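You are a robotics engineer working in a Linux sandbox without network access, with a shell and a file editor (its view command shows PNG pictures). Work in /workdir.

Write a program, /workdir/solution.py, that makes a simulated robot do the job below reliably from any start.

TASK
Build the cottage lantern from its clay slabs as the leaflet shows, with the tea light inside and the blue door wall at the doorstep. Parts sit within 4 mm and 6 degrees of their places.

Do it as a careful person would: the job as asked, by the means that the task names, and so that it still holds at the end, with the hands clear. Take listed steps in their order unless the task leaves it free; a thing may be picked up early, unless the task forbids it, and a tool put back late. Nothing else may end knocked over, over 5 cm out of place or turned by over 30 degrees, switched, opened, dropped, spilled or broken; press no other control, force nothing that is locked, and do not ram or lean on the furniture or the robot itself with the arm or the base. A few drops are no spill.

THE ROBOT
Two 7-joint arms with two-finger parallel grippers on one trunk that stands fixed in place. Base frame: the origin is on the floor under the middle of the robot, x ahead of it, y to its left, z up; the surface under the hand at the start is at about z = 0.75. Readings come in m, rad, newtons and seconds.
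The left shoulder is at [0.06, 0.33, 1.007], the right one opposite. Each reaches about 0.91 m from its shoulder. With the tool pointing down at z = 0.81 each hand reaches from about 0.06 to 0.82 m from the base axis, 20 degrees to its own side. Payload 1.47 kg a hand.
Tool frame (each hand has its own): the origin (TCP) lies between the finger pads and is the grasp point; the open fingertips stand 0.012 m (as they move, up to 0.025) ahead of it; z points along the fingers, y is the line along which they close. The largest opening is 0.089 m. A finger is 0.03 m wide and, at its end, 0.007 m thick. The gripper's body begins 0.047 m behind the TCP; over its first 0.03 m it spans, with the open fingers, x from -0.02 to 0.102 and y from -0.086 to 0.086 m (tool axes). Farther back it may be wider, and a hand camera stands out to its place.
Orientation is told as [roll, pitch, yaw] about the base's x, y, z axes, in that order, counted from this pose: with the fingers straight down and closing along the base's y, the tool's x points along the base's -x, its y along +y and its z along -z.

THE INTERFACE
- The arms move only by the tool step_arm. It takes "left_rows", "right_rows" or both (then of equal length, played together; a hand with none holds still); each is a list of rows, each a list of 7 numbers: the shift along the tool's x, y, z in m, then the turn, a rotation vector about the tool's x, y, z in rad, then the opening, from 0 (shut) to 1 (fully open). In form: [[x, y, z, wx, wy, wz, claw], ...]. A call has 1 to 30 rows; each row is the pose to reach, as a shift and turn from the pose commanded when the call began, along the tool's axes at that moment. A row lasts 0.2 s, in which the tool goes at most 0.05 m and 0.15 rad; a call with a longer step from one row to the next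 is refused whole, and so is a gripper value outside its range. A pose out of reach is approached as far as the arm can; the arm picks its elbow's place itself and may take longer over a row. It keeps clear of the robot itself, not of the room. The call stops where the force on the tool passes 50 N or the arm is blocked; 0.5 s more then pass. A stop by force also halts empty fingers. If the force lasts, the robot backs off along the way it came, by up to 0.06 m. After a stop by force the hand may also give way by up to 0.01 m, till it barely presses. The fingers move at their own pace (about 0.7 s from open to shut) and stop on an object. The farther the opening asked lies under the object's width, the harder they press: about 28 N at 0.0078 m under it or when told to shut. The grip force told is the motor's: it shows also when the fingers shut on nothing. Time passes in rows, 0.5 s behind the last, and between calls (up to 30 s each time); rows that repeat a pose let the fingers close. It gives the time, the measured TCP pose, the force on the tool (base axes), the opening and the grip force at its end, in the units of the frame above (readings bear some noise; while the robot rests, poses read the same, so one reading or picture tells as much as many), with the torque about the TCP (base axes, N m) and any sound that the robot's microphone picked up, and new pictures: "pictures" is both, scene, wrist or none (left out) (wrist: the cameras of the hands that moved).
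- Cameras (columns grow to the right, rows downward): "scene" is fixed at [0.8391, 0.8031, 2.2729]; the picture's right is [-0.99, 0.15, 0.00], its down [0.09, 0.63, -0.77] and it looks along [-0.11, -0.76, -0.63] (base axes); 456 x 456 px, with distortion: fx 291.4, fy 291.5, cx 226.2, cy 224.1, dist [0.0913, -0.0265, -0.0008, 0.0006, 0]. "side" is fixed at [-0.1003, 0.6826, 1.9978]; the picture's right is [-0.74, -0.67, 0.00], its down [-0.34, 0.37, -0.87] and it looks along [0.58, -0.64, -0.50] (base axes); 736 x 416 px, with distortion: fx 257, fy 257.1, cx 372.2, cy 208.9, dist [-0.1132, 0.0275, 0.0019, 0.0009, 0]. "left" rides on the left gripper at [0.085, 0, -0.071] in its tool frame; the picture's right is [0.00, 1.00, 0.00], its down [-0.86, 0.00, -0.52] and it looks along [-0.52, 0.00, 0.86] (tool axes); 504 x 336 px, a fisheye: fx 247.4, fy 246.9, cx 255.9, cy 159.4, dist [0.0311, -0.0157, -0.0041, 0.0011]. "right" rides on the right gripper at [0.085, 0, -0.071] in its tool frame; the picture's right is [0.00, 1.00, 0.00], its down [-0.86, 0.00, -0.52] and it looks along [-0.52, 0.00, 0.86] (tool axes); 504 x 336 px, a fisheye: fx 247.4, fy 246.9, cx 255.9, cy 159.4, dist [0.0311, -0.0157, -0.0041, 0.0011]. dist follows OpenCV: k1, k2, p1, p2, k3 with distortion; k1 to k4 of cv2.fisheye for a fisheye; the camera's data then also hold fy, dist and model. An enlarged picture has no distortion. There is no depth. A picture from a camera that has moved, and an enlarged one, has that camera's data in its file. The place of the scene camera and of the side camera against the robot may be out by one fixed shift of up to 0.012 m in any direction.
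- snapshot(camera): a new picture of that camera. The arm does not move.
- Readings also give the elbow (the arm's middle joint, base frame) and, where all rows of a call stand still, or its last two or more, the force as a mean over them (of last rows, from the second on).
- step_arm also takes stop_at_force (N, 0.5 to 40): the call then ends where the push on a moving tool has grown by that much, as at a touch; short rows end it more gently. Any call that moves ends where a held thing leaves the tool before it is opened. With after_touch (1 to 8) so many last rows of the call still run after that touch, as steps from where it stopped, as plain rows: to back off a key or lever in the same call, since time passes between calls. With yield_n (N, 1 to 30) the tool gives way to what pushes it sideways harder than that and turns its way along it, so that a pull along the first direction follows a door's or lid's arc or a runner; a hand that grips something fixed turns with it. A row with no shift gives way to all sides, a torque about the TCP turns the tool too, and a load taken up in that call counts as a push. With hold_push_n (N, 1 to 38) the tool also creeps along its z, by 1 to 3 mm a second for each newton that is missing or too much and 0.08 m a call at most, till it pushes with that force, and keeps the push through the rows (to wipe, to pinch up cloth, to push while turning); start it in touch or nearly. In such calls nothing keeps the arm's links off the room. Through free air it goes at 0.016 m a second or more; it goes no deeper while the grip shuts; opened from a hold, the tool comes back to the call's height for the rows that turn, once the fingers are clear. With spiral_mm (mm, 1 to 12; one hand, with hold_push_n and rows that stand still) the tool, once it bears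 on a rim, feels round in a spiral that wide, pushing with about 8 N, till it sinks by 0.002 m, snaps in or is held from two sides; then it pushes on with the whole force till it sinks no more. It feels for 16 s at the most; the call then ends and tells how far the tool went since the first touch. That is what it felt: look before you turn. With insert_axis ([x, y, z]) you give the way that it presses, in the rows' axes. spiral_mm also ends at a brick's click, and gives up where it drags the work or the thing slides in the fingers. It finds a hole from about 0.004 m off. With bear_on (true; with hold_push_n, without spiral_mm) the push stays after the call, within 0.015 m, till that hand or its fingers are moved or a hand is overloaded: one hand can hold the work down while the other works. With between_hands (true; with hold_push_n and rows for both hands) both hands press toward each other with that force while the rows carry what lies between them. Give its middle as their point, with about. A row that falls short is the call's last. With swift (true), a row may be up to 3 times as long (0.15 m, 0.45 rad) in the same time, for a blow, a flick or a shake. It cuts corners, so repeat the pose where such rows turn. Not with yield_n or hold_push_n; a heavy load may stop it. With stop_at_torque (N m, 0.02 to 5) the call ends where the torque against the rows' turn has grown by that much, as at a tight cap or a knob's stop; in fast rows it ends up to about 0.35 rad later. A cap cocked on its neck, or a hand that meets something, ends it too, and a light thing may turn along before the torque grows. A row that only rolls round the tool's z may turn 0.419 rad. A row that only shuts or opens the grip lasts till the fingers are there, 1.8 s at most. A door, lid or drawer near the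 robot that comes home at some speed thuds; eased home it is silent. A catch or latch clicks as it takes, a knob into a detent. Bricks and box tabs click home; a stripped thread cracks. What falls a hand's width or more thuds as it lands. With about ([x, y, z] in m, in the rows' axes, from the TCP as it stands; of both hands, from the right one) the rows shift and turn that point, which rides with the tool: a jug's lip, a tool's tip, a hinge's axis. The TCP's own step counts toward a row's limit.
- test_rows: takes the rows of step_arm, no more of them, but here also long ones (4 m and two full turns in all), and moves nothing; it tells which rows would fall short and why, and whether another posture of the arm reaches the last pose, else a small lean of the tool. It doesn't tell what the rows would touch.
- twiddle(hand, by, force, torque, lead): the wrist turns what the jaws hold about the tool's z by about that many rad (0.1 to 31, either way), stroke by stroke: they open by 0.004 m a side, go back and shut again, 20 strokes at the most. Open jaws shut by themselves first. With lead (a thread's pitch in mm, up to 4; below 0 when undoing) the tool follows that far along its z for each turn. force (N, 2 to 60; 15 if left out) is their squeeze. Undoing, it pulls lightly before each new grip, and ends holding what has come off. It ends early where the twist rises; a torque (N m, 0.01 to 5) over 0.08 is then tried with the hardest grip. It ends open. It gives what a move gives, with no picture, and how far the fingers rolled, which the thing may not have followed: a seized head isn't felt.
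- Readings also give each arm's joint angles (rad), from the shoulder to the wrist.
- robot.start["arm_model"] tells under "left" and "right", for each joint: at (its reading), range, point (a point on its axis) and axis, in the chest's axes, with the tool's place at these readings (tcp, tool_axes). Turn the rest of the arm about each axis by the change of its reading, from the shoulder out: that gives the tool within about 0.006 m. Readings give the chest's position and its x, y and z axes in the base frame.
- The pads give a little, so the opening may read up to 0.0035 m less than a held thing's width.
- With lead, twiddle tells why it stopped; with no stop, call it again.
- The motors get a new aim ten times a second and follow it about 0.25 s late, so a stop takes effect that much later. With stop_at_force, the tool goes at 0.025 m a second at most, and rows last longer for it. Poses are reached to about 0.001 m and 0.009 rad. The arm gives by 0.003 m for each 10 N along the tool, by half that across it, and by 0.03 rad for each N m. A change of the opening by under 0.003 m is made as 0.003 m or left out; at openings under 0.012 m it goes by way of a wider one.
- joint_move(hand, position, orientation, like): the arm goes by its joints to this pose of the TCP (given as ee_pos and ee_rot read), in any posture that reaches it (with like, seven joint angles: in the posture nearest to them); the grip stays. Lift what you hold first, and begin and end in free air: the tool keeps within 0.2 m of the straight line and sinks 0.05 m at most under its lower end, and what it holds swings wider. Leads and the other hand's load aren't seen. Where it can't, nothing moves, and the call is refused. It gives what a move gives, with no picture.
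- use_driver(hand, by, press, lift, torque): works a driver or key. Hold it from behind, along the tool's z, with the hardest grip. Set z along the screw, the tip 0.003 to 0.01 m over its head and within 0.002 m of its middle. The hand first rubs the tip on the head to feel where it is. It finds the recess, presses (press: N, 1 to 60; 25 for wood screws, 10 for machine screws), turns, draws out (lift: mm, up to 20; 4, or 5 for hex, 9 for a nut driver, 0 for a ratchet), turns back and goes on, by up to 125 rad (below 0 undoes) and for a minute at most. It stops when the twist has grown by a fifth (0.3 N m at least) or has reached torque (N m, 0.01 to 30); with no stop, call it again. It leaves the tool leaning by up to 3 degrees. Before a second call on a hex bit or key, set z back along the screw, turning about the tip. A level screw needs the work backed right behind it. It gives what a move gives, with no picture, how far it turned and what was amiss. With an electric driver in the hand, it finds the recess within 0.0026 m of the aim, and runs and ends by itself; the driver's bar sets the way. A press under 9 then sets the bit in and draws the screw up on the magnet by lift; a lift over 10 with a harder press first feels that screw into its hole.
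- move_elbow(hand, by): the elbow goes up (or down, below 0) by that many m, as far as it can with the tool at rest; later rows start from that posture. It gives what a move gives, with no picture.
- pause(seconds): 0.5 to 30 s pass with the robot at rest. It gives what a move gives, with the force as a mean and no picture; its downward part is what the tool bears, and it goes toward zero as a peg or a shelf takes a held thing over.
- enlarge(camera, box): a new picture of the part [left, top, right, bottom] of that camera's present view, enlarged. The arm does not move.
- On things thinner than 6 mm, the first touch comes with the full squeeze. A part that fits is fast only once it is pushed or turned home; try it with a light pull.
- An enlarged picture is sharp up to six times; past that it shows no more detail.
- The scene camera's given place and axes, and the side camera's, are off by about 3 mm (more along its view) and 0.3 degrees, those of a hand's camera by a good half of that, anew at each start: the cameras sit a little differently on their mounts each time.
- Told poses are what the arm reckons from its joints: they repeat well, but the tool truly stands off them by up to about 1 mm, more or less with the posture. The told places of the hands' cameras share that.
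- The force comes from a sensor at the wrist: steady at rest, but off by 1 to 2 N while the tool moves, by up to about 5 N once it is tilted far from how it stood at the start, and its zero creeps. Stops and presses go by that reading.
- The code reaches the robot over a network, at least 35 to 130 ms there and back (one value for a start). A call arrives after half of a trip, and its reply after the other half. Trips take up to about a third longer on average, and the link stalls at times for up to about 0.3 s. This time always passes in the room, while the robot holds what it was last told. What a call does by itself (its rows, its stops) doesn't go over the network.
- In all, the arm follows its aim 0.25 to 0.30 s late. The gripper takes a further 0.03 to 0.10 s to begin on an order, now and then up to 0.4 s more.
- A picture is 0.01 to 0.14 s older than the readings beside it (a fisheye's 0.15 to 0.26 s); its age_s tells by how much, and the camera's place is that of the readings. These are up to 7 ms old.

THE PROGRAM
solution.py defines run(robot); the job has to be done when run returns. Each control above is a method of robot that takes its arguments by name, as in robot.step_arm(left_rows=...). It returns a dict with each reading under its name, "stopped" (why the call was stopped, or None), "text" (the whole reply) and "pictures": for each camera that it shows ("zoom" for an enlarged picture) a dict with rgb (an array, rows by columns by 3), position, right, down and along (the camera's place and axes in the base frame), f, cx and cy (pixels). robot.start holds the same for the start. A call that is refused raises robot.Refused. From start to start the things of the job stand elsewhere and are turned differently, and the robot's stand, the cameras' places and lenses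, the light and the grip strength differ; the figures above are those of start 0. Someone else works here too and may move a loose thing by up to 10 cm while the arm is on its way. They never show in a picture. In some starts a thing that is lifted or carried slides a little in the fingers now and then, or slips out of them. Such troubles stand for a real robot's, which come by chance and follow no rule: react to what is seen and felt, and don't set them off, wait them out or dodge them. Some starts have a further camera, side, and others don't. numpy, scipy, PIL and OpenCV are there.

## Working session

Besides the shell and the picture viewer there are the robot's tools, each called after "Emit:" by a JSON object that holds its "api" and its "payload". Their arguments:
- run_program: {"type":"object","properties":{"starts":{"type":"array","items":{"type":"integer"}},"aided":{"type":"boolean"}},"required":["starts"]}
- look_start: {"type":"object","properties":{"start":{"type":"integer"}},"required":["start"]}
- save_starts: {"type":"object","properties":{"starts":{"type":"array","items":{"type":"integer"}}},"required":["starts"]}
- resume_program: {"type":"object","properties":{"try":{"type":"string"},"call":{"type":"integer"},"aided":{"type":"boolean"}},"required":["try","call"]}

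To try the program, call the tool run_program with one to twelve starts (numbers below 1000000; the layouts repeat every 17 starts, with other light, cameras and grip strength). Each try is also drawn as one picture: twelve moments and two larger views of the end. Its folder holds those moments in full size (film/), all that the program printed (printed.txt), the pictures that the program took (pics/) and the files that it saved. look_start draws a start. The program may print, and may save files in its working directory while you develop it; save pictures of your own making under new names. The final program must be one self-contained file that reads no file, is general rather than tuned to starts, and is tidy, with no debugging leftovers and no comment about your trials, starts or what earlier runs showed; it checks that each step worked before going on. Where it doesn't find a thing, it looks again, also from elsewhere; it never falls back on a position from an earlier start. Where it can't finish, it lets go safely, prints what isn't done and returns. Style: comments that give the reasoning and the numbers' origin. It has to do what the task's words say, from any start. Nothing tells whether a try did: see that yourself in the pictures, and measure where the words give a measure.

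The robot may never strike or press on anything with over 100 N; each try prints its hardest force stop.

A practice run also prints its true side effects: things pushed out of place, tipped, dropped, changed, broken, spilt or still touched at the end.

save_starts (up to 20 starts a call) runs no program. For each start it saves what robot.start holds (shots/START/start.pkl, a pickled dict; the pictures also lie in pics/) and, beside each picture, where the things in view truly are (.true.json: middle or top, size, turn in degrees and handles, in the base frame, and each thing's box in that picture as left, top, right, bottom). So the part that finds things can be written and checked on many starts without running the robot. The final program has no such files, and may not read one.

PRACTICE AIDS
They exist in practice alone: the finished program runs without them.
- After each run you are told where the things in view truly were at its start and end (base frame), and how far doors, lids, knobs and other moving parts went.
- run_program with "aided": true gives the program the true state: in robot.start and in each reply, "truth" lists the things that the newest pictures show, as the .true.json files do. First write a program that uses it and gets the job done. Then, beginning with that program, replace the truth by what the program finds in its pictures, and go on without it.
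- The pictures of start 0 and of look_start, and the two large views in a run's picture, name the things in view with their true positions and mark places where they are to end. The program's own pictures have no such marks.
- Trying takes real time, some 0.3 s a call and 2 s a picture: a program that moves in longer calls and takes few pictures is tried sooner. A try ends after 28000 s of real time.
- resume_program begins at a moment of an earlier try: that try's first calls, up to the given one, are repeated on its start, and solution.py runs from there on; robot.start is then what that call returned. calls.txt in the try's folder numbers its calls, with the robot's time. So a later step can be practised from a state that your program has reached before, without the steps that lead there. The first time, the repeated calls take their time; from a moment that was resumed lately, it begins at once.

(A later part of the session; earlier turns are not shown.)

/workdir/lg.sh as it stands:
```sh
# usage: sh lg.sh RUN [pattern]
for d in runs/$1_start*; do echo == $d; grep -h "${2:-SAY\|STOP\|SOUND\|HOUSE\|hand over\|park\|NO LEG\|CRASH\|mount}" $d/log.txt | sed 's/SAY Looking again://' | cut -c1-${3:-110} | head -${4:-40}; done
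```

```bash
cd /workdir && cat src/70_plan.py src/65_room.py
```

```text
# ------------------------------------------------------------------ choosing holds and routes

LEAN = 70 * DEG   # a hand that leans further has its wrist on the table
BACK = 0.06       # how far the hand stands back along its fingers before and after a grip
HOVER = 0.03      # how far over its entry a part waits for the first look
DETOUR = 5        # what one more grip costs; a lean of 30 degrees costs 1

Choice = namedtuple("Choice", "cost pose opening", defaults=(np.inf, None, None))
# A route's first leg: the arm, its hold and opening, and the part's pose at the leg's end.
Leg = namedtuple("Leg", "cost action part arm hold width opening pose", defaults=(np.inf, *[None] * 7))


def cheapest(options, default):
    return min(options, key=lambda option: option.cost, default=default)


class Station:
    """One arm at a part that has any of these poses: what each hold costs there.

    bound is the part of the cost that is quick to tell: lean, weighted by care, and strain.
    The hand must be able to rise by rise with the part, and to back off without it.
    """

    def __init__(self, arm, room, holds, poses, rise, care=1, spares=(16 * MM, 8 * MM), extra=0):
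        self.arm, self.room, self.holds, self.poses, self.rise, self.spares = arm, room, holds, poses, rise, spares
        self.tools = poses[:, None] @ holds.T
        lean = np.arccos(np.clip(-self.tools[..., 2, 2], -1, 1))
        self.bound = (np.where(lean < LEAN, care * (lean / (30 * DEG)) ** 2, np.inf) + extra
                      + np.maximum(arm.strain(self.tools), arm.strain(shift(rise * Z) @ self.tools)))
        self.choose = lru_cache(None)(self._choose)

    def _choose(self, k):
        """The best of the poses for this hold."""
        best = Choice()
        for s in np.argsort(self.bound[:, k])[:8]:
            if self.bound[s, k] + 0.5 < best.cost:
                best = cheapest([best, self.exact(s, k)], None)
        return best

    def exact(self, s, k):
        T, width, best = self.tools[s, k], self.holds.width[k], Choice()
        if self.bound[s, k] == np.inf:
            return best
        way = [T, T @ shift(-BACK / 2 * Z), T @ shift(-BACK * Z)]
        way += [shift(height * Z) @ T for height in np.linspace(0, self.rise, int(self.rise / 0.03) + 2)[1:]]
        for narrow, spare in enumerate(self.spares):
            boxes = hand_boxes(width, min(width + spare, FULL_WIDTH))
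            # The ground's height is known a millimetre better than the things' places.
            clear = self.room.over_ground(T, box_corners(boxes)) + MM
            for step in way:
                if clear > 2.5 * MM:
                    clear = min(clear, self.room.around(step, boxes, 12 * MM))
            cost = self.bound[s, k] + (6 * MM / clear) ** 2 + narrow if clear > 2.5 * MM else np.inf
            best = cheapest([best, Choice(cost, self.poses[s], min(width + spare, FULL_WIDTH))], None)
            if clear > 6 * MM:
                break
        if best.cost < np.inf:
            q, solved = self.arm.joints.solve([T, way[2], way[-1]])
            if solved.all() and self.room.round_forearm(self.arm.joints.forward(q)[1][0]) > 15 * MM:
                return best
        return Choice()


def usable_holds(holds, stations, limit=lambda: np.inf):
    """Yields (cost, index) of the holds that work at all the stations, promising ones first,
    till a further one is unlikely to get under the limit."""
    bound = holds.cost + sum(station.bound.min(0, initial=np.inf) for station in stations)
    doubt = 0.5   # what the bound leaves out; it grows with each hold that has been tried in vain
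    for k in np.argsort(bound):
        if not bound[k] + doubt < limit():
            return
        if holds.fits(k):
            cost, doubt = holds.cost[k], doubt + 0.01
            for station in stations:
                if cost < limit():
                    cost += station.choose(k).cost
            if cost < limit():
                yield cost, k


def best_hold(holds, stations, limit=np.inf):
    best = [limit, None]
    for best[:] in usable_holds(holds, stations, lambda: best[0]):
        pass
    return best if best[1] is not None else [np.inf, None]


class Planner:
    """Routes of one part to one place: direct, by way of free spots, or from hand to hand."""

    def __init__(self, scene, arms, part, place=None):
        self.scene, self.arms, self.part = scene, arms, part
        self.room = Room(scene.bodies(part), scene.ground)
        self.all = holds_of(part.kind)
        self.sources = [(arm, Holds([(inverse(arm.grip), arm.pinch, 0)]), []) for arm in arms if arm.held is part]
        self.sources = self.sources or [(arm, self.all, [self.stop(part.T[None])(arm, self.all)]) for arm in arms]
        if place:
            # At the limit of reach the hand must lean so far that it can't follow a wall down
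            # between the posts; then it lets the wall slide down the last of its grooves.
            # A lean counts double at the house, and the fingers need to open by 4 mm a side only.
            short = np.repeat([0, 10 * MM, 20 * MM] if "wall" in part.kind else [0], len(symmetries(part.kind)))
            poses = [shift(height * Z) @ scene.goal(place) @ same
                     for height, same in zip(short, itertools.cycle(symmetries(part.kind)))]
            self.target = self.stop(np.array(poses), place.entry + HOVER, care=2, spares=[8 * MM],
                                    extra=short[:, None] / MM)

    def stop(self, poses, rise=BACK, **options):
        """Poses where a leg may end, as a function that gives the station there for an arm and its holds."""
        return lru_cache(lambda arm, holds: Station(arm, self.room, holds, poses, rise, **options))

    def leg(self, cost, source, k, action=None, end=None):
        """A part at rest is first of all taken; a held one goes on to the end station."""
        arm, holds, start = source
        choice = (start[0] if start else end).choose(k)
        return Leg(cost, "take" if start else action, self.part, arm, holds.T[k], holds.width[k],
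                   choice.opening, choice.pose)

    def carry(self, action, stop, limit=np.inf):
        best = Leg()
        for source in self.sources:
            arm, holds, start = source
            cost, k = best_hold(holds, [*start, stop(arm, holds)], min(limit, best.cost))
            if k is not None:
                best = self.leg(cost, source, k, action, stop(arm, holds))
        return best

    def free_spots(self, axes, margin=0.02):
        """Poses on the board, with the part turned like this but for its heading, that leave
        the margin all round it; those nearest to both arms come first."""
        shape, board = self.part.shape, self.scene.board.T
        grid = np.array(list(itertools.product(np.arange(-0.14, 0.15, 0.02), np.arange(-0.38, 0.39, 0.02), [0])))
        grid = apply(board, grid)
        spots, outline = [], np.array(box(*shape.bounds))
        for count, at in enumerate(grid[np.argsort(norm(grid[:, :2] - [0.42, 0]))]):
            for heading in (np.arange(4) / 4 + count % 3 / 12) * 2 * np.pi:
                T = pose(board[:3, :3], at) @ turn(heading * Z) @ pose(axes) @ shift(-shape.middle)
                T = shift((at[2] + 10 * MM - apply(T, shape.hull)[:, 2].min()) * Z) @ T
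                inside = (np.abs(apply(inverse(board) @ T, outline)[:, :2]) < [0.148, 0.388]).all()
                if inside and self.room.around(T, shape.bounds[None], 2 * margin) > margin:
                    spots.append(T)
        return np.array(spots[:240:3]).reshape(-1, 4, 4)

    def waypoints(self, axes, *stops):
        """The stop at free spots for the part with these axes, each with what it costs to go
        on from there to one of the given stops."""
        spots = self.free_spots(axes)
        onward, nearest = np.full(len(spots), np.inf), self.stop(spots[:16])
        for arm, stop in itertools.product(self.arms, stops):
            end = stop(arm, self.all)
            k = best_hold(self.all, [end, nearest(arm, self.all)])[1]
            if k is not None:
                again = self.stop(spots)(arm, Holds([(self.all.T[k], self.all.width[k], 0)]))
                cost = DETOUR + self.all.cost[k] + end.choose(k).cost
                onward = np.minimum(onward, [cost + again.exact(s, 0).cost for s in range(len(spots))])
        return self.stop(spots[onward < np.inf], extra=onward[onward < np.inf, None])

    @cached_property
    def upright(self):
        return self.waypoints(np.eye(3), self.target)

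    def direct(self, limit):
        return self.carry("place", self.target, limit)

    def by_parking(self, limit):
        return self.carry("park", self.upright, limit)

    def by_shifting(self, limit):
        """First bring the part, just as it lies, to where the hands get at it better."""
        return self.carry("park", self.waypoints(self.part.lay[:3, :3], self.target, self.upright), limit)

    def meeting(self, giver, given, taker, taken):
        """Where the part can be for both holds: over the board, each hand leaning in from its side."""
        near_edge = self.scene.board.T[0, 3] - 0.16
        poses = turns(Rotation.random(3000, random_state=0).as_rotvec())
        poses = shift([max(0.42, near_edge + 0.03), 0, 1.0]) @ poses @ shift(-self.part.shape.middle)
        sides = [(arm, poses @ hold) for arm, hold in ((giver, given), (taker, taken))]
        cost = sum(arm.strain(tools) + 6 * (1 - tools[:, :3, 2] @ unit(np.array([0.3, -arm.outward, -0.7])))
                   for arm, tools in sides)
        order = np.argsort(cost)[:30]
        solved = np.all([arm.joints.solve(tools[order] @ shift(-back * Z))[1] for arm, tools in sides for back in (0, BACK)], 0)
        return Choice(cost[order[solved][0]], poses[order[solved][0]]) if solved.any() else Choice()

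    def by_handover(self, limit):
        best = Leg(limit)
        for stop, source in itertools.product((self.target, self.upright), self.sources):
            giver, holds, start = source
            taker = next(arm for arm in self.arms if arm is not giver)
            room = best.cost - DETOUR - 1   # what the two ends may cost
            firsts = list(itertools.islice(usable_holds(holds, start, lambda: room), 120))
            room -= min(firsts, default=[np.inf])[0]
            seconds = list(itertools.islice(usable_holds(self.all, [stop(taker, self.all)], lambda: room), 120))
            for cost, a, b in sorted((one + two + DETOUR, a, b) for one, a in firsts for two, b in seconds):
                if cost + 1 > best.cost:
                    break
                hold, width = self.all.T[b], self.all.width[b]
                clear = hands_apart(holds.T[a], holds.width[a], hold, width)
                if clear > 4 * MM and cost + (10 * MM / clear) ** 2 + 0.5 < best.cost:
                    where = self.meeting(giver, holds.T[a], taker, hold)
                    cost += (10 * MM / clear) ** 2 + where.cost
                    if cost < best.cost:
                        best = (self.leg(cost, source, a) if start else
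                                Leg(cost, "hand over", self.part, taker, hold, width, width + 12 * MM, where.pose))
        return best if best.action else Leg()

    def way_out(self):
        """Somewhere to set the part aside, with much room round it if that can be had: upright,
        else as it lay, else as it hangs under a hand that points down."""
        ways = [np.eye(4), self.part.lay, *[DOWN @ arm.grip for arm in self.arms if arm.held is self.part]]
        legs = (self.carry("park", self.stop(self.free_spots(T[:3, :3], margin))) for T in ways for margin in (0.05, 0.02))
        return next((leg for leg in legs if leg.action), Leg())


def hands_apart(given, given_width, taken, taken_width):
    """The least distance between two hands on one part, as they open and back off."""
    rel = inverse(given) @ taken
    if norm(apply(rel, -0.09 * Z) + 0.09 * Z) < 0.09:   # the palms are 0.06 m thick at the least
        return 0
    boxes = hand_boxes(given_width, given_width + 12 * MM)
    boxes[:, 2, 0] -= BACK / 2
    return min(gap(apply(rel, hand_shape(round(taken_width / MM) + spare).cloud), boxes, 15 * MM) for spare in (0, 12))


def next_leg(scene, arms, place):
    """The first leg of the cheapest route that gets a part into the place. A way with more
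    grips is searched only where the ones before it cost more than it is likely to."""
    parts = [arm.held for arm in arms if arm.held] or scene.loose()
    planners = [Planner(scene, arms, part, place) for part in parts if part.kind == place.kind]
    best = Leg()
    for way, grips in ((Planner.direct, 0), (Planner.by_parking, 2), (Planner.by_handover, 2), (Planner.by_shifting, 3)):
        for planner in planners:
            if best.cost > grips * DETOUR:
                best = cheapest([best, way(planner, best.cost)], None)
    return best


# ------------------------------------------------------------------ room for the hand

def hand_boxes(inner, outer):
    """The hand as boxes (ranges of x, |y|, z in the tool's axes), for all openings between
    inner and outer. Measured from pictures of one hand taken by the other."""
    h0, h = inner / 2 / MM, outer / 2 / MM
    t, t0 = max(tip(inner), tip(outer)) / MM, min(tip(inner), tip(outer)) / MM
    return MM * np.array([
        [(-12.5, 12.5), (h0, h + 7), (t0 - 41, t)], [(-16, 16), (h0, h + 7), (t0 - 41, t - 2.5)],   # pad
        [(-8.5, 8.5), (h0, h + 13.5), (t0 - 41, t - 10)], [(-15, 15), (h0, h + 18), (t0 - 52, t - 40)],
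        [(-15, 15), (0, h + 18), (-60, t - 52)],                                                   # inner links
        [(-8, 8), (0, h + 32), (-60, t - 50)], [(-8, 8), (0, min(h + 50, 86)), (-70, t - 57)],     # outer links
        [(-25, 35), (0, 53), (-100, -46)], [(-39, 37), (0, 53), (-150, -100)],                     # palm
        [(-59, -30), (0, 21), (-125, -84)],                                                        # sensor
        [(70, 114), (0, 16), (-101, -64)], [(35, 80), (0, 8), (-128, -88)],                        # camera
        [(-55, 55), (0, 55), (-310, -150)]])                                                       # wrist


def box_corners(boxes):
    corners = np.vstack([box(*ranges) for ranges in boxes])
    return np.vstack([corners, mirrored(corners, Y)])


def gap(points, boxes, far=0.03):
    """The least distance from the points to the boxes (and their mirror images), up to far."""
    points = np.c_[points[:, 0], np.abs(points[:, 1]), points[:, 2]]
    near = ((points > boxes[:, :, 0].min(0) - far) & (points < boxes[:, :, 1].max(0) + far)).all(1)
    points = np.float32(points[near, None])
    outside = np.maximum(np.maximum(np.float32(boxes[:, :, 0]) - points, points - np.float32(boxes[:, :, 1])), 0)
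    return np.sqrt(np.einsum("nbk,nbk->nb", outside, outside).min(initial=far ** 2))


@lru_cache
def hand_shape(width_mm):
    """One hand as an obstacle to the other."""
    boxes = hand_boxes(width_mm * MM, width_mm * MM) / MM
    return Shape([(corners, DARK, 0) for ranges in boxes for corners in (box(*ranges), mirrored(box(*ranges), Y))], spacing=5)


class Room:
    """The obstacles as they stand now, as clouds of surface points."""

    def __init__(self, bodies, ground):
        self.ground = ground
        self.clouds = [apply(body.T, body.shape.cloud) for body in bodies]
        self.bounds = np.array([(cloud.min(0), cloud.max(0)) for cloud in self.clouds]).reshape(-1, 2, 3)

    def near(self, points, far):
        close = ((self.bounds[:, 0] < points.max(0) + far) & (self.bounds[:, 1] > points.min(0) - far)).all(1)
        return np.vstack([np.zeros((0, 3)), *itertools.compress(self.clouds, close)])

    def around(self, T, boxes, far=0.03):
        """The boxes' distance from the things, at this pose."""
        return gap(apply(inverse(T), self.near(apply(T, box_corners(boxes)), far)), boxes, far)

    def over_ground(self, poses, corners):
        corners = corners @ poses[..., :3, :3].swapaxes(-1, -2) + poses[..., None, :3, 3]
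        return (corners[..., 2] - self.ground(corners)).min(-1)

    def round_forearm(self, pivots, far=0.03):
        """The distance from the things of the arm between elbow and wrist, 0.06 m in radius."""
        spine = np.linspace(pivots[3], pivots[5], 10)
        points = self.near(spine, 0.06 + far)[::3]
        return min(norm(points[:, None] - spine).min(initial=0.06 + far), (spine[:, 2] - self.ground(spine)).min()) - 0.06


# ------------------------------------------------------------------ ways to hold a part

def pinches(kind):
    """Pairs of faces that the pads can take: (axis, width, spots between the faces, how far
    the tips may reach past a spot, what speaks against it). Lengths in mm."""
    if kind in ROUND:
        width, spots, depths = {"tea light": (38, [10], (5, 0, -4)), "chimney pot": (20.6, [9, 15], (8, 3, -2))}[kind]
        return [(level(k * np.pi / 12), width, [z * Z for z in spots], depths, 0) for k in range(12)]
    if kind == "corner post":
        return [(axis, 24, np.outer([-33, -20, 0, 20, 33], Z), (13, 7, 2), 0) for axis in (X, Y)]
    if kind == "ridge beam":
        return [(Y, 14, [(x, 0, 12) for x in (0, -18, 18, -38, 38, -62, 62)], (8, 4, 0), 0),
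                (Z, 22.9, [(x, 0, 11.45) for x in (0, -20, 20, -37, 37)], (4.5, 2), 1)]
    if "roof" in kind:
        handle = [(Y, 10)] if kind == "crested roof" else [(X, 22), (Y, 22)]
        slopes = [(unit(np.array([0, side * 44.5, 64.2])), 6.6, [(x, side * y, z) for x in (-12, 12) for y, z in ((30, 27.7), (54, 11.1))],
                   (8, 2), 3) for side in (1, -1)]
        return [*[(axis, width, [(0, 0, 61), (0, 0, 66)], (9, 5, 1), 0) for axis, width in handle], *slopes,
                (X, 53.6, [(0, 0, 48.5), (0, 33, 25.7), (0, -33, 25.7)], (10, 3), 3)]
    half, _, top = SHAPES[kind].corners.max(0) / MM
    grip = 50 if kind == "gable wall" else 30
    # Off the middle, a hand that leans to reach a far wall still finds room between the posts.
    faces = [(x, 0, grip) for x in (0, -5, 5, -12, 12, -20, 20, -28, 28) if abs(x) < half - 20]
    faces += [(x, 0, z) for x in (14 - half, half - 14) for z in (12, min(grip, 38))]
    # A wall that has fallen over is taken by its edges, at an end if the rack is in the way.
    edges = [(X, 2 * half, [(0, 0, z) for z in (10, 19, 28, 40) if z < top - 9], (2, 0, -1), 2)] if half < 40 else []
    if kind != "gable wall":
        spots = [(x * half, 0, top / 2) for x in (0, -0.7, 0.7, -0.87, 0.87, -1, 1)]
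        edges.append((Z, top, spots, (2, 0, -1), 2))
    return [(Y, 8, faces, (11, 6, 1), 0), *edges]


class Holds:
    """Ways to pinch a part: the tool's poses in its axes, the widths and what speaks against
    each. fits tells of one of them, by its index, whether the hand has room for it."""

    def __init__(self, rows, fits=lambda k: True):
        self.T, self.width, self.cost = map(np.array, zip(*rows))
        self.fits = fits


@lru_cache
def holds_of(kind):
    """All the ways to pinch a part: from every side, in steps of 15 degrees. Deep grips near
    the part's middle cost least, as the part is least likely to turn in them."""
    shape, rows = SHAPES[kind], []
    for axis, width, spots, depths, cost in pinches(kind):
        first = unit(np.cross(axis, Z if abs(axis[2]) < 0.5 else X))
        for angle, side, spot, depth in itertools.product(np.arange(24) * np.pi / 12, (1, -1), spots, depths):
            z = np.cos(angle) * first + np.sin(angle) * np.cross(axis, first)
            T = pose(np.column_stack([side * np.cross(axis, z), side * axis, z]),
                     np.array(spot) * MM + (depth * MM - tip(width * MM)) * z)
            rows.append((T, width * MM, cost + ((depths[0] - depth) / (depths[0] - depths[-1])) ** 2 + (np.hypot(*spot[:2]) / 30) ** 2))

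    @lru_cache(None)
    def fits(k):
        """Whether the hand gets there and meets the part with nothing but its pads."""
        T, width, _ = rows[k]
        boxes = hand_boxes(width + 2.6 * MM, width + 16 * MM)
        boxes[:, 2] += [-0.03, MM]
        return gap(apply(inverse(T), np.vstack([shape.points, shape.cloud])), boxes, 2 * MM) > MM

    return Holds(rows, fits)
```

```bash
cd /workdir && sh lg.sh 023 'long grey\|SAY\|STOP\|stock' 190 70 | sed -n '1,60p'; ls runs/023_start17 | tr '\n' ' ' | cut -c1-1500
```

```text
== runs/023_start17
[22] stock med 0.8 beam:err0/6d chimney roof@[ 634 -414  801]t0 crested roof@[ 654 -327  795]t0 chimney pot@[ 536 -386  771]t0
[33]  DROP tea light
[52] stock med 0.6 chimney roof@[ 635 -414  801]t0 crested roof@[ 654 -327  795]t0 chimney pot@[ 536 -386  772]t0
[156] long grey take:r c0.9 t0 w8 at [467. 115. 804.] 0s
[168]  DROP long grey
[188] stock med 0.6 chimney roof@[ 635 -414  801]t0 crested roof@[ 654 -327  795]t0 long grey:err3/47d chimney pot@[ 536 -386  772]t0
[188] long grey NO LEG
[198]  DROP short grey
[218] stock med 0.8 beam:err1/6d chimney roof@[ 634 -414  801]t0 crested roof@[ 654 -327  795]t0 long grey:err4/50d short grey:err1/45d chimney pot@[ 536 -386  772]t0
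[218] long grey take:r c13.8 t61 w8 at [453.  78. 790.] 1s
[228]  the fingers didn't close on the long grey wall
[247] stock med 0.8 chimney roof@[ 634 -414  801]t0 crested roof@[ 654 -327  795]t0 long grey:err3/41d short grey:err1/46d chimney pot@[ 535 -386  772]t0
[247] long grey NO LEG
[265] long grey NO LEG
[293] long grey NO LEG
[312] long grey NO LEG
[318] long grey take:l c15.2 t23 w38 at [502. 145. 797.] 12s
[322] long grey take:l c16.4 t16 w38 at [504.  63. 794.] 4s
[331]  the fingers didn't close on the long grey wall
[352] stock med 0.8 beam:err1/6d chimney roof@[ 634 -414  801]t0 crested roof@[ 654 -327  795]t0 long grey:err1/25d short grey:err1/179d chimney pot@[ 536 -386  772]t0
[352] long grey take:l c12.8 t14 w38 at [482.  70. 796.] 4s
[361]  the fingers didn't close on the long grey wall
[381] stock med 0.8 chimney roof@[ 634 -414  801]t0 crested roof@[ 654 -327  795]t0 short grey:err1/180d chimney pot@[ 536 -386  772]t0
[381] long grey take:r c13.5 t0 w38 at [501.  65. 788.] 3s
[390] long grey hand over:l c8.0 t54 w8 at [ 438.   19. 1016.] 2s
[401] long grey place:l c2.1 t15 w8 at [663. -68. 825.] 0s
[411]   lower long grey 2 nudge [0. 0.] to [ 0.3 -0.4  1.5] F [ 2. -0.  0.] 
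[414]   check long grey s0.86/228 placed [-0.2 -1.4  0.5]
[463]  DROP gable
[484] stock med 0.8 beam:err0/6d chimney roof@[ 635 -414  801]t0 crested roof@[ 655 -327  795]t0 long grey:err1/180d short grey:err1/180d chimney pot@[ 536 -386  772]t0
[636] SAY The lantern is built.
== runs/023_start25
[22] stock med 0.9 chimney roof@[ 787 -425  797]t4 crested roof@[ 636 -279  796]t0 post:err4/1d chimney pot@[ 460 -177  762]t0
[137] long grey take:r c6.8 t30 w8 at [530. 189. 802.] 2s
[146] long grey place:r c3.5 t30 w8 at [727.  -6. 825.] 0s
[153]   lower long grey 2 nudge [0. 0.] to [ 0.5 -0.1  0.4] F [0. 0. 0.] 
[156]   check long grey s0.82/243 placed [-0.1  0.   0.3]
[168]  DROP short grey
[189] stock med 0.8 chimney roof@[ 786 -426  797]t4 crested roof@[ 636 -279  796]t0 short grey:err3/6d chimney pot@[ 460 -178  763]t0
[345]  DROP beam
[365] stock med 0.9 chimney roof@[ 786 -426  797]t4 crested roof@[ 636 -279  796]t0 short grey:err1/179d chimney pot@[ 460 -178  763]t180
[442]  DROP chimney roof
[461] stock med 1.1 chimney roof@[ 772 -444  797]t4 crested roof@[686  36 886]t0 short grey:err1/180d chimney pot@[ 461 -177  762]t0
[491]  DROP chimney pot
[512] stock med 0.6 chimney roof@[685 -19 893]t0 crested roof@[685  35 886]t0 short grey:err1/180d chimney pot:LOST
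[512]  no way is found to get the chimney pot into place
[530] stock med 0.7 chimney roof@[685 -19 892]t0 crested roof@[685  35 886]t0 short grey:err1/180d chimney pot:LOST
[530]  no way is found to get the chimney pot into place
[548] stock med 0.6 chimney roof@[685 -19 892]t0 crested roof@[685  35 886]t0 short grey:err1/180d chimney pot:LOST
[548]  no way is found to get the chimney pot into place
[566] stock med 0.6 chimney roof@[685 -19 893]t0 crested roof@[685  35 886]t0 short grey:err1/180d chimney pot:LOST
[566]  no way is found to get the chimney pot into place
[584] stock med 0.8 chimney roof@[685 -20 893]t0 crested roof@[685  36 886]t0 door:err84/0d long grey:err84/0d short grey:err1/180d chimney pot:LOST
[584]  no way is found to get the chimney pot into place
[602] stock med 1.0 chimney roof@[685 -20 892]t0 crested roof@[685  36 886]t0 door:err84/0d long grey:err84/0d short grey:err1/180d chimney pot:LOST
[602]  no way is found to get the chimney pot into place
[620] stock med 0.9 chimney roof@[685 -19 893]t0 crested roof@[685  36 886]t0 short grey:err1/180d chimney pot:LOST
[620]  no way is found to get the chimney pot into place
[621] SAY Not done, not in place: chimney pot
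022scene.pkl 022stock.jpg 022stock.pkl 027r.jpg 027refit.pkl 052scene.pkl 052stock.jpg 052stock.pkl 057r.jpg 057refit.pkl 065l.jpg 065line.pkl 067l.jpg 067line.pkl 071l.jpg 071line.pkl 075r.jpg 075refit.pkl 083l.jpg 083line.pkl 085l.jpg 085line.pkl 089l.jpg 089line.pkl 093r.jpg 093refit.pkl 101l.jpg 101line.pkl 103l.jpg 103line.pkl 107l.jpg 107line.pkl 110r.jpg 110refit.pkl 118l.jpg 118line.pkl 120l.jpg 120line.pkl 124l.jpg 124line.pkl 128r.jpg 128refit.pkl 137r.jpg 137refit.pkl 141r.jpg 141refit.pkl 150l.jpg 150line.pkl 152l.jpg 152line.pkl 156l.jpg 156line.pkl 162r.jpg 162refit.pkl 188noleg.pkl 188scene.pkl 188stock.jpg 188stock.pkl 192r.jpg 192refit.pkl 218scene.pkl 218stock.jpg 218stock.pkl 223r.jpg 223refit.pkl 247noleg.pkl 247scene.pkl 247stock.jpg 247stock.pkl 251r.jpg 251refit.pkl 258l.jpg 258line.pkl 260l.jpg 260line.pkl 265l.jpg 265line.pkl 265noleg.pkl 269r.jpg 269refit.pkl 278r.jpg 278refit.pkl 286l.jpg 286line.pkl 288l.jpg 288line.pkl 293l.jpg 293line.pkl 293noleg.pkl 298r.jpg 298refit.pkl 305l.jpg 305line.pkl 307l.jpg 307line.pkl 312l.jpg 312line.pkl 312noleg.pkl 322r.jpg 322refit.pkl 326r.jpg 326refit.pkl 352scene.pkl 352stock.jpg 352stock.pkl 356r.jpg 356refit.pkl 381scene.pkl 381stock.jpg 381stock.pkl 386r.jpg 386refit.pkl 395r.jpg 395refit.pkl 407l.jpg 407line.pkl 409l.jpg 409line.pkl 414l.jpg 414line.pkl 420r.jpg 420refit.pkl 427l.jpg 427line.pkl 429l.jpg 429line.pkl 433l.jpg 433line.pkl 438r.jpg 438refit.pkl 445l.jpg 445line.pkl 447l.jpg 447line.pkl 449l.j
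```

```bash
cd /workdir && cat src/55_scene.py src/50_search.py
```

```text
# ------------------------------------------------------------------ the leaflet's steps

class Place:
    """Where one part belongs: mm from the middle of the slab's top, and quarter turns.

    entry is how far above its seat the part first comes between its neighbours. rests_on is
    the kind of part that it must line up with, and span the distance of those two spots from
    its middle; without them it lines up with the slab.
    """

    def __init__(self, kind, at, quarters, entry, rests_on=None, span=0):
        self.kind, self.T = kind, shift(np.array(at) * MM) @ turn(quarters * np.pi / 2 * Z)
        self.entry, self.rests_on, self.span = entry * MM, rests_on, span * MM
        self.part = None


def leaflet_steps():
    """Heights add up from the parts' sizes: sockets 16 deep, posts 92, walls 38, notch 58."""
    x, y = SOCKET
    post = "corner post"
    return [
        [Place("tea light", (0, 0, -3), 0, 3)],
        [Place(post, (a * x, b * y, 30), k, 16) for k, (a, b) in enumerate([(1, 1), (-1, 1), (-1, -1), (1, -1)])],
        [Place("door wall", (0, -y, 0), 0, 76, post, x), Place("long grey wall", (0, y, 0), 0, 76, post, x),
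         *[Place("short grey wall", (a * x, 0, 0), 1, 76, post, y) for a in (1, -1)]],
        [Place("window wall", (0, b * y, 38), 0, 38, post, x) for b in (1, -1)],
        [Place("gable wall", (a * x, 0, 38), 1, 38, post, y) for a in (1, -1)],
        [Place("ridge beam", (0, 0, 90.4), 0, 13, "gable wall", x)],
        [Place("crested roof", (a * 55.3, 0, 68.8), 0, 18, "ridge beam", 25) for a in (1, -1)],
        [Place("chimney roof", (0, 0, 68.8), 0, 12, "ridge beam", 25)],
        [Place("chimney pot", (0, 0, 139.3), 0, 12, "chimney roof", 5)],
    ]


ROUND = ("tea light", "chimney pot")
RIVALS = {"chimney roof": "crested roof", "crested roof": "chimney roof"}   # alike but for a tenth


def symmetries(kind):
    """The turns that leave a part looking the same."""
    if kind in ROUND:
        return turns(np.outer(np.arange(12) * np.pi / 6, Z))
    return turns([0 * Z, np.pi * (unit(X + Y) if kind == "corner post" else Z)])


def lookalikes(kind):
    """The turns that only change details: a post's grooves, the pot's taper, a wall's top."""
    spins = {"corner post": np.outer([1, 2, 3], np.pi / 2 * Z), "floor slab": [np.pi * Z],
             "chimney pot": [np.pi * X], "window wall": [np.pi * X], "door wall": [np.pi * X]}
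    return [about_middle(SHAPES[kind], spin) for spin in spins.get(kind, [])]


def difference(kind, a, b):
    """How far apart two poses of a part are: its middle (m), and the least turn (rad)."""
    change = inverse(a) @ b
    if kind in ROUND:
        angle = np.arccos(np.clip(change[2, 2], -1, 1))
    else:
        angle = min(norm(rotvec(change @ same)) for same in symmetries(kind))
    middle = SHAPES[kind].middle
    return norm(apply(change, middle) - middle), angle


# ------------------------------------------------------------------ what lies where

LOST, LOOSE, HELD, PLACED = "lost", "loose", "held", "placed"
# The pads fix a held part but for a slide between them: along the tool's x and z, and about its y.
GRIP_SLACK = [.8, .2, .6, .3, .6, .3]


class Thing(Body):
    def __init__(self, kind):
        super().__init__(SHAPES[kind], np.eye(4))
        self.kind, self.state, self.place, self.seat, self.lay = kind, LOST, None, None, None

    def set(self, state, *chain, place=None):
        """A placed part's chain is the site and its seat; a held one's the hand, a slide and the grip."""
        if self.place:
            self.place.part = None
        self.state, self.place = state, place
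        if chain:
            self.chain = Chained(chain).chain
        if place:
            place.part, self.seat = self, self.chain[1].T


class Scene:
    def __init__(self):
        self.steps = leaflet_steps()
        self.board = self.leaflet = None
        self.slab, self.site = Thing("floor slab"), Link(np.eye(4))   # placed parts move with the site
        self.racks = []
        # Larger things are sought first, as a small shape would fit into a large one's colour.
        self.parts = sorted((Thing(place.kind) for step in self.steps for place in step),
                            key=lambda part: -part.shape.radius)

    def bodies(self, *but):
        things = [thing for thing in (self.slab, *self.parts) if thing.state != LOST]
        return [body for body in (*things, *self.racks, self.leaflet) if body and body not in but]

    def ground(self, points):
        """The height of the table, the board or the slab under each point."""
        if self.board is None:
            return np.full(points.shape[:-1], TABLE_HEIGHT)
        height = np.full(points.shape[:-1], self.board.T[2, 3])
        tops = [(self.board.T @ shift(10 * MM * Z), (160, 400))] + [(self.site.T, (92, 74))] * (self.slab.state != LOST)
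        for T, half in tops:
            over = (np.abs(apply(inverse(T), points)[..., :2]) < np.array(half) * MM).all(-1)
            height = np.where(over, T[2, 3], height)
        return height

    def loose(self):
        return [part for part in self.parts if part.state == LOOSE]

    def placed(self):
        return [part for part in self.parts if part.state == PLACED]

    def settled(self, shape, T):
        """The pose lowered onto the ground, and set square if it lies nearly flat on even ground."""
        up = T[2, :3]
        square = np.round(up)
        if square @ up > np.cos(6 * DEG) and norm(square) == 1:
            flat = T @ about_middle(shape, np.cross(square, up))
            corners = apply(flat, shape.hull)
            if np.ptp(self.ground(corners[corners[:, 2] < corners[:, 2].min() + 2 * MM])) == 0:
                T = flat
        corners = apply(T, shape.hull)
        drop = (corners[:, 2] - self.ground(corners)).min()
        return shift(-drop * Z) @ T if abs(drop) < 4 * MM else T   # else it lies on something

    def lay(self, thing, T):
        if thing is self.slab:
            self.site.reset(frame(Z, T[:3, 0], [*T[:2, 3], self.board.T[2, 3] + 32 * MM]))
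            thing.set(LOOSE, self.site)
        else:
            thing.set(LOOSE, T)
            thing.lay = T

    def read(self, view):
        view.classify(self.board)
        if self.leaflet:
            view.claim(view.covered(self.leaflet, 2))
            view.drop_background(TABLE_HEIGHT)
        return view

    def find_furniture(self, views):
        """The board, then the leaflet behind it, whose drawings must not be taken for parts."""
        for T in search("board", views, self.ground)[:1]:
            board = Body(SHAPES["board"], Link(frame(Z, T[:3, 0] * np.sign(T[0, 0]), T[:3, 3]), [20, 20, 1, .1, .1, 3]))
            fit([board], views, reach=20 * MM)
            if board.support > 0.3:
                self.board = board
                leaflet = Body(SHAPES["leaflet"], Link(leaflet_pose(views, board), [5, 5, 1, .1, .1, 2]))
                fit([leaflet], views, reach=5 * MM)
                self.leaflet = Body(leaflet.shape, leaflet.T)
                for view in views:
                    self.read(view)

    def fitted(self, thing, T, views, reach, kind=None):
        """A copy of the thing (or one of another kind in its stead), fitted from this pose,
        with its colour score and its merit."""
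        riders = self.placed() if thing is self.slab else []
        others, middle = self.bodies(thing, *riders), shift(apply(T, thing.shape.middle))
        link = Link(middle, [5, 5, 1, .2, .2, 3] if thing is self.slab else [5, 5, 1.5, 3, 3, 5])
        body = Body(SHAPES[kind or thing.kind], link, inverse(middle) @ T)
        load = [Body(part.shape, *body.chain, part.chain[1].T) for part in riders]
        fit([body, *load], views, others, reach)
        body.colour, body.views = agreement(body, views, [*others, *load])
        # A glimpse proves little, and parts seldom come to rest upside down.
        body.weight = body.views / (body.views + 0.1 * len(views))
        body.weight *= 0.8 if body.T[2, 2] < -0.3 and thing.kind != "corner post" else 1
        body.merit = np.sqrt(max(body.colour, 0)) * body.support * body.weight
        return body

    def refit(self, thing, T, views, reach=3 * MM):
        """Fit the thing near this pose, then see which way round it is: the way that accounts
        for the most edges, if it beats the present one by 8 mm of them."""
        body = self.fitted(thing, T, views, reach)
        ways = [body, *[self.fitted(thing, body.T @ same, views, MM) for same in lookalikes(thing.kind)]]
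        body = max(ways, key=lambda way: way.seen * (way.support - 0.5 * body.support) * way.weight + 8 * MM * (way is body))
        if thing.kind in RIVALS and thing.state != PLACED:
            if self.fitted(thing, body.T, views, MM, RIVALS[thing.kind]).merit > 1.05 * body.merit:
                body.merit = body.support = 0
        return body

    def find(self, thing, views):
        """Seek the thing among the colours that nothing else accounts for. A part that has
        slipped may also have dropped into its place; a placed one is sought only away from it."""
        views = [view.without(self.bodies(thing), thing.shape.colour) for view in views]
        poses = [*search(thing.kind, views, self.ground),
                 *[self.goal(place) for place in self.open_places() if place.kind == thing.kind]]
        finds = sorted((self.fitted(thing, T, views, 3 * MM) for T in poses), key=lambda body: -body.merit)
        for find in itertools.takewhile(lambda body: body.merit > FOUND, finds):
            body = self.refit(thing, find.T, views, MM)
            if body.merit > FOUND and (thing.state != PLACED or difference(thing.kind, thing.T, body.T)[0] > 0.05):
                return self.lay(thing, self.settled(thing.shape, body.T))

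    def open_places(self):
        """The empty places of the leaflet's first unfinished step, far ones first, so that the
        hand needn't reach over what it has just set."""
        for step in self.steps:
            empty = [place for place in step if not place.part]
            if empty:
                return sorted(empty, key=lambda place: -(self.site.T @ place.T)[0, 3])
        return []

    def sits_in(self, place, T):
        """Whether the pose is within 3 mm and 4.5 degrees of the place: 3/4 of what is asked."""
        apart, turned = difference(place.kind, self.goal(place), T)
        return apart < 3 * MM and turned < 4.5 * DEG

    def put_in(self, part, place):
        """Count the part as placed, turned the way round that it is."""
        seats = place.T @ symmetries(part.kind)
        seat = min(seats, key=lambda seat: offset(self.site.T @ seat, part.T)[1])
        part.set(PLACED, self.site, seat, place=place)

    def adjust(self, views):
        """Fit the survey's cameras to the things found, and these to the cameras."""
        things = [self.slab, *self.loose()]
        bodies = [Body(body.shape, Link(pose(place=body.T[:3, 3]), [3, 3, .5, .3, .3, 2]), pose(body.T[:3, :3]))
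                  for body in things]
        self.board.chain[0].reset(frame(Z, self.board.T[:3, 0], self.board.T[:3, 3]), [3, 3, .3, .02, .02, 1])
        fit([self.board, *bodies], views, self.bodies(*things), 3 * MM, cameras=True)
        for thing, body in zip(things, bodies):
            self.lay(thing, self.settled(thing.shape, body.T))

    def line_up(self, view, held=None):
        """Fit the slab, what stands on it and the part in the hand to one picture. What the
        camera and the joints are out by then shifts them all alike, and drops out.

        Placed parts have up to 0.6 mm of play.
        """
        house = [self.slab, *self.placed()]
        moving = house + [held] * bool(held)

        def support_from(site):
            self.lay(self.slab, site)
            self.site.reset(self.site.T, [3, 3, .7, .1, .1, 1])
            for part in house[1:]:
                part.chain[1].reset(part.seat, [.6, .6, .4, .7, .7, 1])
            if held:
                held.chain[1].reset(np.eye(4), GRIP_SLACK)
            for link in view.chain:
                link.T = link.first
            fit(moving, [view], self.bodies(*moving), 2 * MM, cameras=True)
            # A house of which under 50 mm of edge show gets the benefit of the doubt.
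            return (sum(body.support * body.seen for body in house) + 0.05) / (sum(body.seen for body in house) + 0.05)

        # Chance gives a support of 0.2 and a true fit about 0.75. In between, the fit may have
        # caught the wrong ones of the many parallel edges.
        starts = [self.site.T, *[shift(6 * MM * level(k * np.pi / 4)) @ self.site.T for k in range(8)]]
        support = support_from(starts[0])
        if support < 0.6:
            support = support_from(max(starts, key=support_from))
        if support < 0.4:
            support_from(starts[0])
            raise Trouble("the floor slab isn't where it was")

    def follow_slide(self, part, view):
        """Find the held part anew if it has slid in the fingers.

        A wall shows the camera little but its edge, so a wrong pose may fit nearly as well as
        the true one. Merit is therefore counted in length of edge that the picture bears out,
        with 8 mm^2 of the part's colour worth 1 mm. A slide has to gain 15 mm, and a further
        one for each degree and for each millimetre that it doesn't go the way of gravity.
        """
        hand, _, grip = part.chain
        others = self.bodies(part)
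        alone = view.without(others, part.shape.colour)
        fall = -hand.T[2, :3] * [1, 0, 1]
        pixel = (view.project(apply(part.T, part.shape.middle))[1] / view.f) ** 2

        def fitted(slide, slack):
            body = Body(part.shape, hand.T, Link(slide, slack), grip.T)
            fit([body], [view], others, 1.5 * MM)
            slide = body.chain[1].T
            aside = slide[:3, 3] - max(slide[:3, 3] @ fall, 0) * fall
            body.merit = (body.proof - norm(aside) - norm(rotvec(slide)) / DEG * MM
                          + alone.evidence[part.shape.colour][view.covered(body)].sum() * pixel / (8 * MM))
            return body

        stayed = fitted(np.eye(4), GRIP_SLACK)
        slides = [shift(drop * MM * fall) @ turn(angle * DEG * Y) for drop in (3, 6, 10) for angle in (-5, 0, 5)]
        if stayed.support < 0.7:
            grid = np.array([shift([x * MM, 0, z * MM]) @ turn(angle * DEG * Y) for x, z, angle in
                             itertools.product(range(-15, 16, 3), range(-9, 22, 3), range(-60, 61, 4))])
            slides += [*grid[np.argsort(-colour_score(part.shape, hand.T @ grid @ grip.T, [alone], 600))[:36:3]]]
        best = max((fitted(slide, [2, .2, 2, .3, 3, .3]) for slide in slides), key=lambda body: body.merit)
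        if best.merit > stayed.merit + 15 * MM:
            part.set(HELD, hand, np.eye(4), inverse(hand.T) @ best.T)

    def check(self, thing, views):
        """Fit a loose thing anew. One that the views would show and don't is lost; one that is
        hidden is taken to be where it was."""
        body = self.refit(thing, thing.T, views)
        if body.merit > FOUND:
            self.lay(thing, self.settled(thing.shape, body.T))
        elif body.views > 0.5:
            thing.set(LOST)

    def take_stock(self, views):
        """Check each thing against a survey's views, and seek those that are lost."""
        if self.board is None:
            self.find_furniture(views)
        if self.board is None:
            raise Trouble("the board isn't found")
        for thing in (self.slab, *self.parts):
            if thing.state == LOOSE:
                self.check(thing, views)
        if self.slab.state == LOST:
            self.find(self.slab, views)
        if self.slab.state == LOST:
            raise Trouble("the floor slab isn't found")
        self.adjust(views)
        for part in 2 * self.parts:   # in the second round the others have claimed their colours
            if part.state == LOST:
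                self.find(part, views)
        # The house's shade may spoil the look of a placed part, so that it counts as knocked
        # out only if it is found elsewhere.
        for part in self.placed():
            body = self.fitted(part, part.T, views, 2 * MM)
            if body.views > 1 and body.merit < FOUND / 2:
                self.find(part, views)
        self.adjust(views)
        if not self.racks:
            self.add_racks()
        for place, part in itertools.product(self.open_places(), self.parts):
            if part.state == LOOSE and part.kind == place.kind and self.sits_in(place, part.T):
                self.put_in(part, place)

    def add_racks(self):
        """Each wall that stands on the board at first is held by two low strips."""
        for part in self.loose():
            if "wall" in part.kind and part.T[2, 2] > 0.95:
                self.racks.append(Body(RACK, frame(Z, part.T[:3, 0], part.T[:3, 3])))

    def goal(self, place):
        """The place's pose, moved along with the parts that it rests on or slides between."""
        T = place.T
        supports = [part for part in self.placed() if part.kind == place.rests_on]
        if supports:
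            spots, moves = apply(T, np.outer([-1, 1], place.span * X) + place.entry * Z), []
            for spot in spots:
                part = min(supports, key=lambda part: norm(part.place.T[:2, 3] - spot[:2]))
                moves.append(apply(part.chain[1].T @ inverse(part.seat), spot) - spot)
            T = shift(np.mean(moves, 0) * [1, 1, 0]) @ T @ turn(Z * ((moves[1] - moves[0]) @ T[:3, 1]) / (2 * place.span))
        return self.site.T @ T


# ------------------------------------------------------------------ finding things by colour

BENCH = np.array([[0.2, -0.65], [0.92, 0.55]])   # nothing outside this is within the hands' reach
TABLE_HEIGHT = 0.75
FOUND = 0.2   # the least merit of a true find
CHANCE = np.random.default_rng(0)

# The directions, in a part's own axes, that may point down when it rests.
RESTS = {"tea light": [-Z, X, [0.75, 0, 0.66]], "corner post": [-Z, X], "ridge beam": [-Z, Y, Z],
         "crested roof": [-Z, X, [0, 0.72, 0.69]], "chimney roof": [-Z, X, [0, 0.72, 0.69]],
         "chimney pot": [-Z, X], **{kind: [-Z, Y] for kind in SHAPES if "wall" in kind}}


def about_middle(shape, spin):
    return shift(shape.middle) @ turn(spin) @ shift(-shape.middle)


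def turns(spins):
    T = np.tile(np.eye(4), (len(spins), 1, 1))
    T[:, :3, :3] = Rotation.from_rotvec(spins).as_matrix()
    return T


def colour_score(shape, poses, views, count):
    """For each pose, the evidence summed over the pixels that the shape would cover.
    count samples stand for its whole surface."""
    points, normals = np.float32(shape.points[:count]), np.float32(shape.normals[:count])
    score = np.zeros(len(poses))
    middles = poses[:, :3, :3] @ shape.middle + poses[:, :3, 3]
    for view in views:
        near = np.flatnonzero(view.shows(middles, -2.5 * shape.radius * view.f))
        local = np.float32(inverse(view.T) @ poses[near])
        x, y, z = (local[:, :3, :3] @ points.T + local[:, :3, 3:]).transpose(1, 0, 2)
        eyes = -np.einsum("nji,nj->ni", local[:, :3, :3], local[:, :3, 3])
        z = np.maximum(z, 0.03)
        area = np.maximum(eyes @ normals.T - (points * normals).sum(1), 0) / (z * z * z)
        column, row = [(a / z * view.f + np.float32(c + 0.5)).astype(np.int32) for a, c in zip((x, y), view.centre)]
        area *= (column > 0) & (column < view.size[0]) & (row > 0) & (row < view.size[1])
        index = (shape.colours[:count] * view.size[1] + row) * view.size[0] + column
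        score[near] += (view.evidence.take(index, mode="clip") * area).sum(1)
    return score


def distinct(shape, poses, scores, count):
    """The best poses, leaving out those that lie nearly on a better one."""
    order = np.argsort(-scores)[:600]
    middles = poses[order, :3, :3] @ shape.middle + poses[order, :3, 3]
    heights, chosen, left = poses[order, 2, :3], [], np.ones(len(order), bool)
    while left.any() and len(chosen) < count:
        k = left.argmax()
        chosen.append(order[k])
        left &= (norm(middles - middles[k]) > 0.6 * shape.radius) | (heights @ heights[k] < 0.8)
    return poses[chosen]


def search(kind, views, ground):
    """A few poses at which a thing of this kind, at rest, fits the colours best."""
    shape = SHAPES[kind]
    centred = shift(-shape.middle)

    def rested(axes, middles):
        poses = axes @ centred
        poses[:, :3, 3] += middles
        corners = shape.hull @ poses[:, :3, :3].transpose(0, 2, 1) + poses[:, None, :3, 3]
        poses[:, 2, 3] += (ground(corners) - corners[..., 2]).max(1)
        return poses

    # Seeds: each rest pose, turned at random, on the rays of pixels that have the colour.
    seeds = []
    for down, view in itertools.product(RESTS.get(kind, [-Z]), views):
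        pixels = np.argwhere(view.evidence[shape.colour] > 0.3)[:, ::-1]
        rest = inverse(frame(-np.array(down, float), Y + 0.01 * X))
        height = ground(np.zeros(3)) + 5 * MM - apply(rest @ centred, shape.hull)[:, 2].min()
        middles = view.at_height(pixels, height)
        middles = middles[((middles[:, :2] > BENCH[0]) & (middles[:, :2] < BENCH[1])).all(1)]
        if len(middles) > 10:
            middles = CHANCE.choice(middles, min(900, 3 * len(middles)))
            seeds.append(rested(turns(np.outer(CHANCE.uniform(-np.pi, np.pi, len(middles)), Z)) @ rest, middles))
    if not seeds:
        return []
    poses = np.vstack(seeds)
    poses = distinct(shape, poses, colour_score(shape, poses, views, 80), 16)
    # Each seed climbs by ever smaller random steps. A third of the steps tilt it as well, as
    # parts may lie across an edge; some turn it half round, which an outline barely shows.
    for stage, size in enumerate(np.exp(np.arange(np.log(0.3 * shape.radius), np.log(0.6 * MM), -0.22))):
        parents = np.repeat(poses, 40, axis=0)
        step = size * CHANCE.normal(size=(len(parents), 6)) * (CHANCE.random((len(parents), 6)) < 0.6)
        step[::40] = 0
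        spins = step[:, 3:] * Z / shape.radius
        if kind in RESTS:
            spins[1::3, :2] = step[1::3, 3:5] / shape.radius
        spins[2::8, 2] += np.pi
        middles = parents[:, :3, :3] @ shape.middle + parents[:, :3, 3] + step[:, :3]
        parents[:, :3, 3] = 0
        children = rested(turns(spins) @ parents, middles)
        scores = colour_score(shape, children, views, 150 + 30 * stage).reshape(len(poses), -1)
        best = scores.argmax(1) + 40 * np.arange(len(poses))
        poses = distinct(shape, children[best], scores.max(1), max(6, 16 - 2 * stage))
    return poses


def leaflet_pose(views, board):
    """The pose behind the board at which the leaflet's rim has paper inside and none outside."""
    up = unit(np.array([152.0, 0, 267]))
    rim = [(y * Y, -up) for y in np.linspace(-0.2, 0.2, 20)]
    rim += [(side * 0.21 * Y + high * up, side * Y) for side in (-1, 1) for high in np.linspace(0.01, 0.12, 8)]
    points, outward = np.transpose(rim, (1, 0, 2))
    grid = np.array(list(itertools.product(np.arange(0.16, 0.26, 0.005), np.arange(-0.12, 0.12, 0.006),
                                           np.arange(-12, 12, 1.2) * DEG)))
    poses = turns(grid[:, 2:] * Z)
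    poses[:, :2, 3] = grid[:, :2]
    poses, score = board.T @ poses, 0
    for view, side in itertools.product(views, (-1, 1)):
        probes = (points + side * 5 * MM * outward) @ poses[:, :3, :3].transpose(0, 2, 1) + poses[:, None, :3, 3]
        paper = view.evidence_at(view.project(probes)[0], CREAM) > 0
        score -= side * (paper * view.shows(probes)).sum(1)
    return poses[np.argmax(score)]
```

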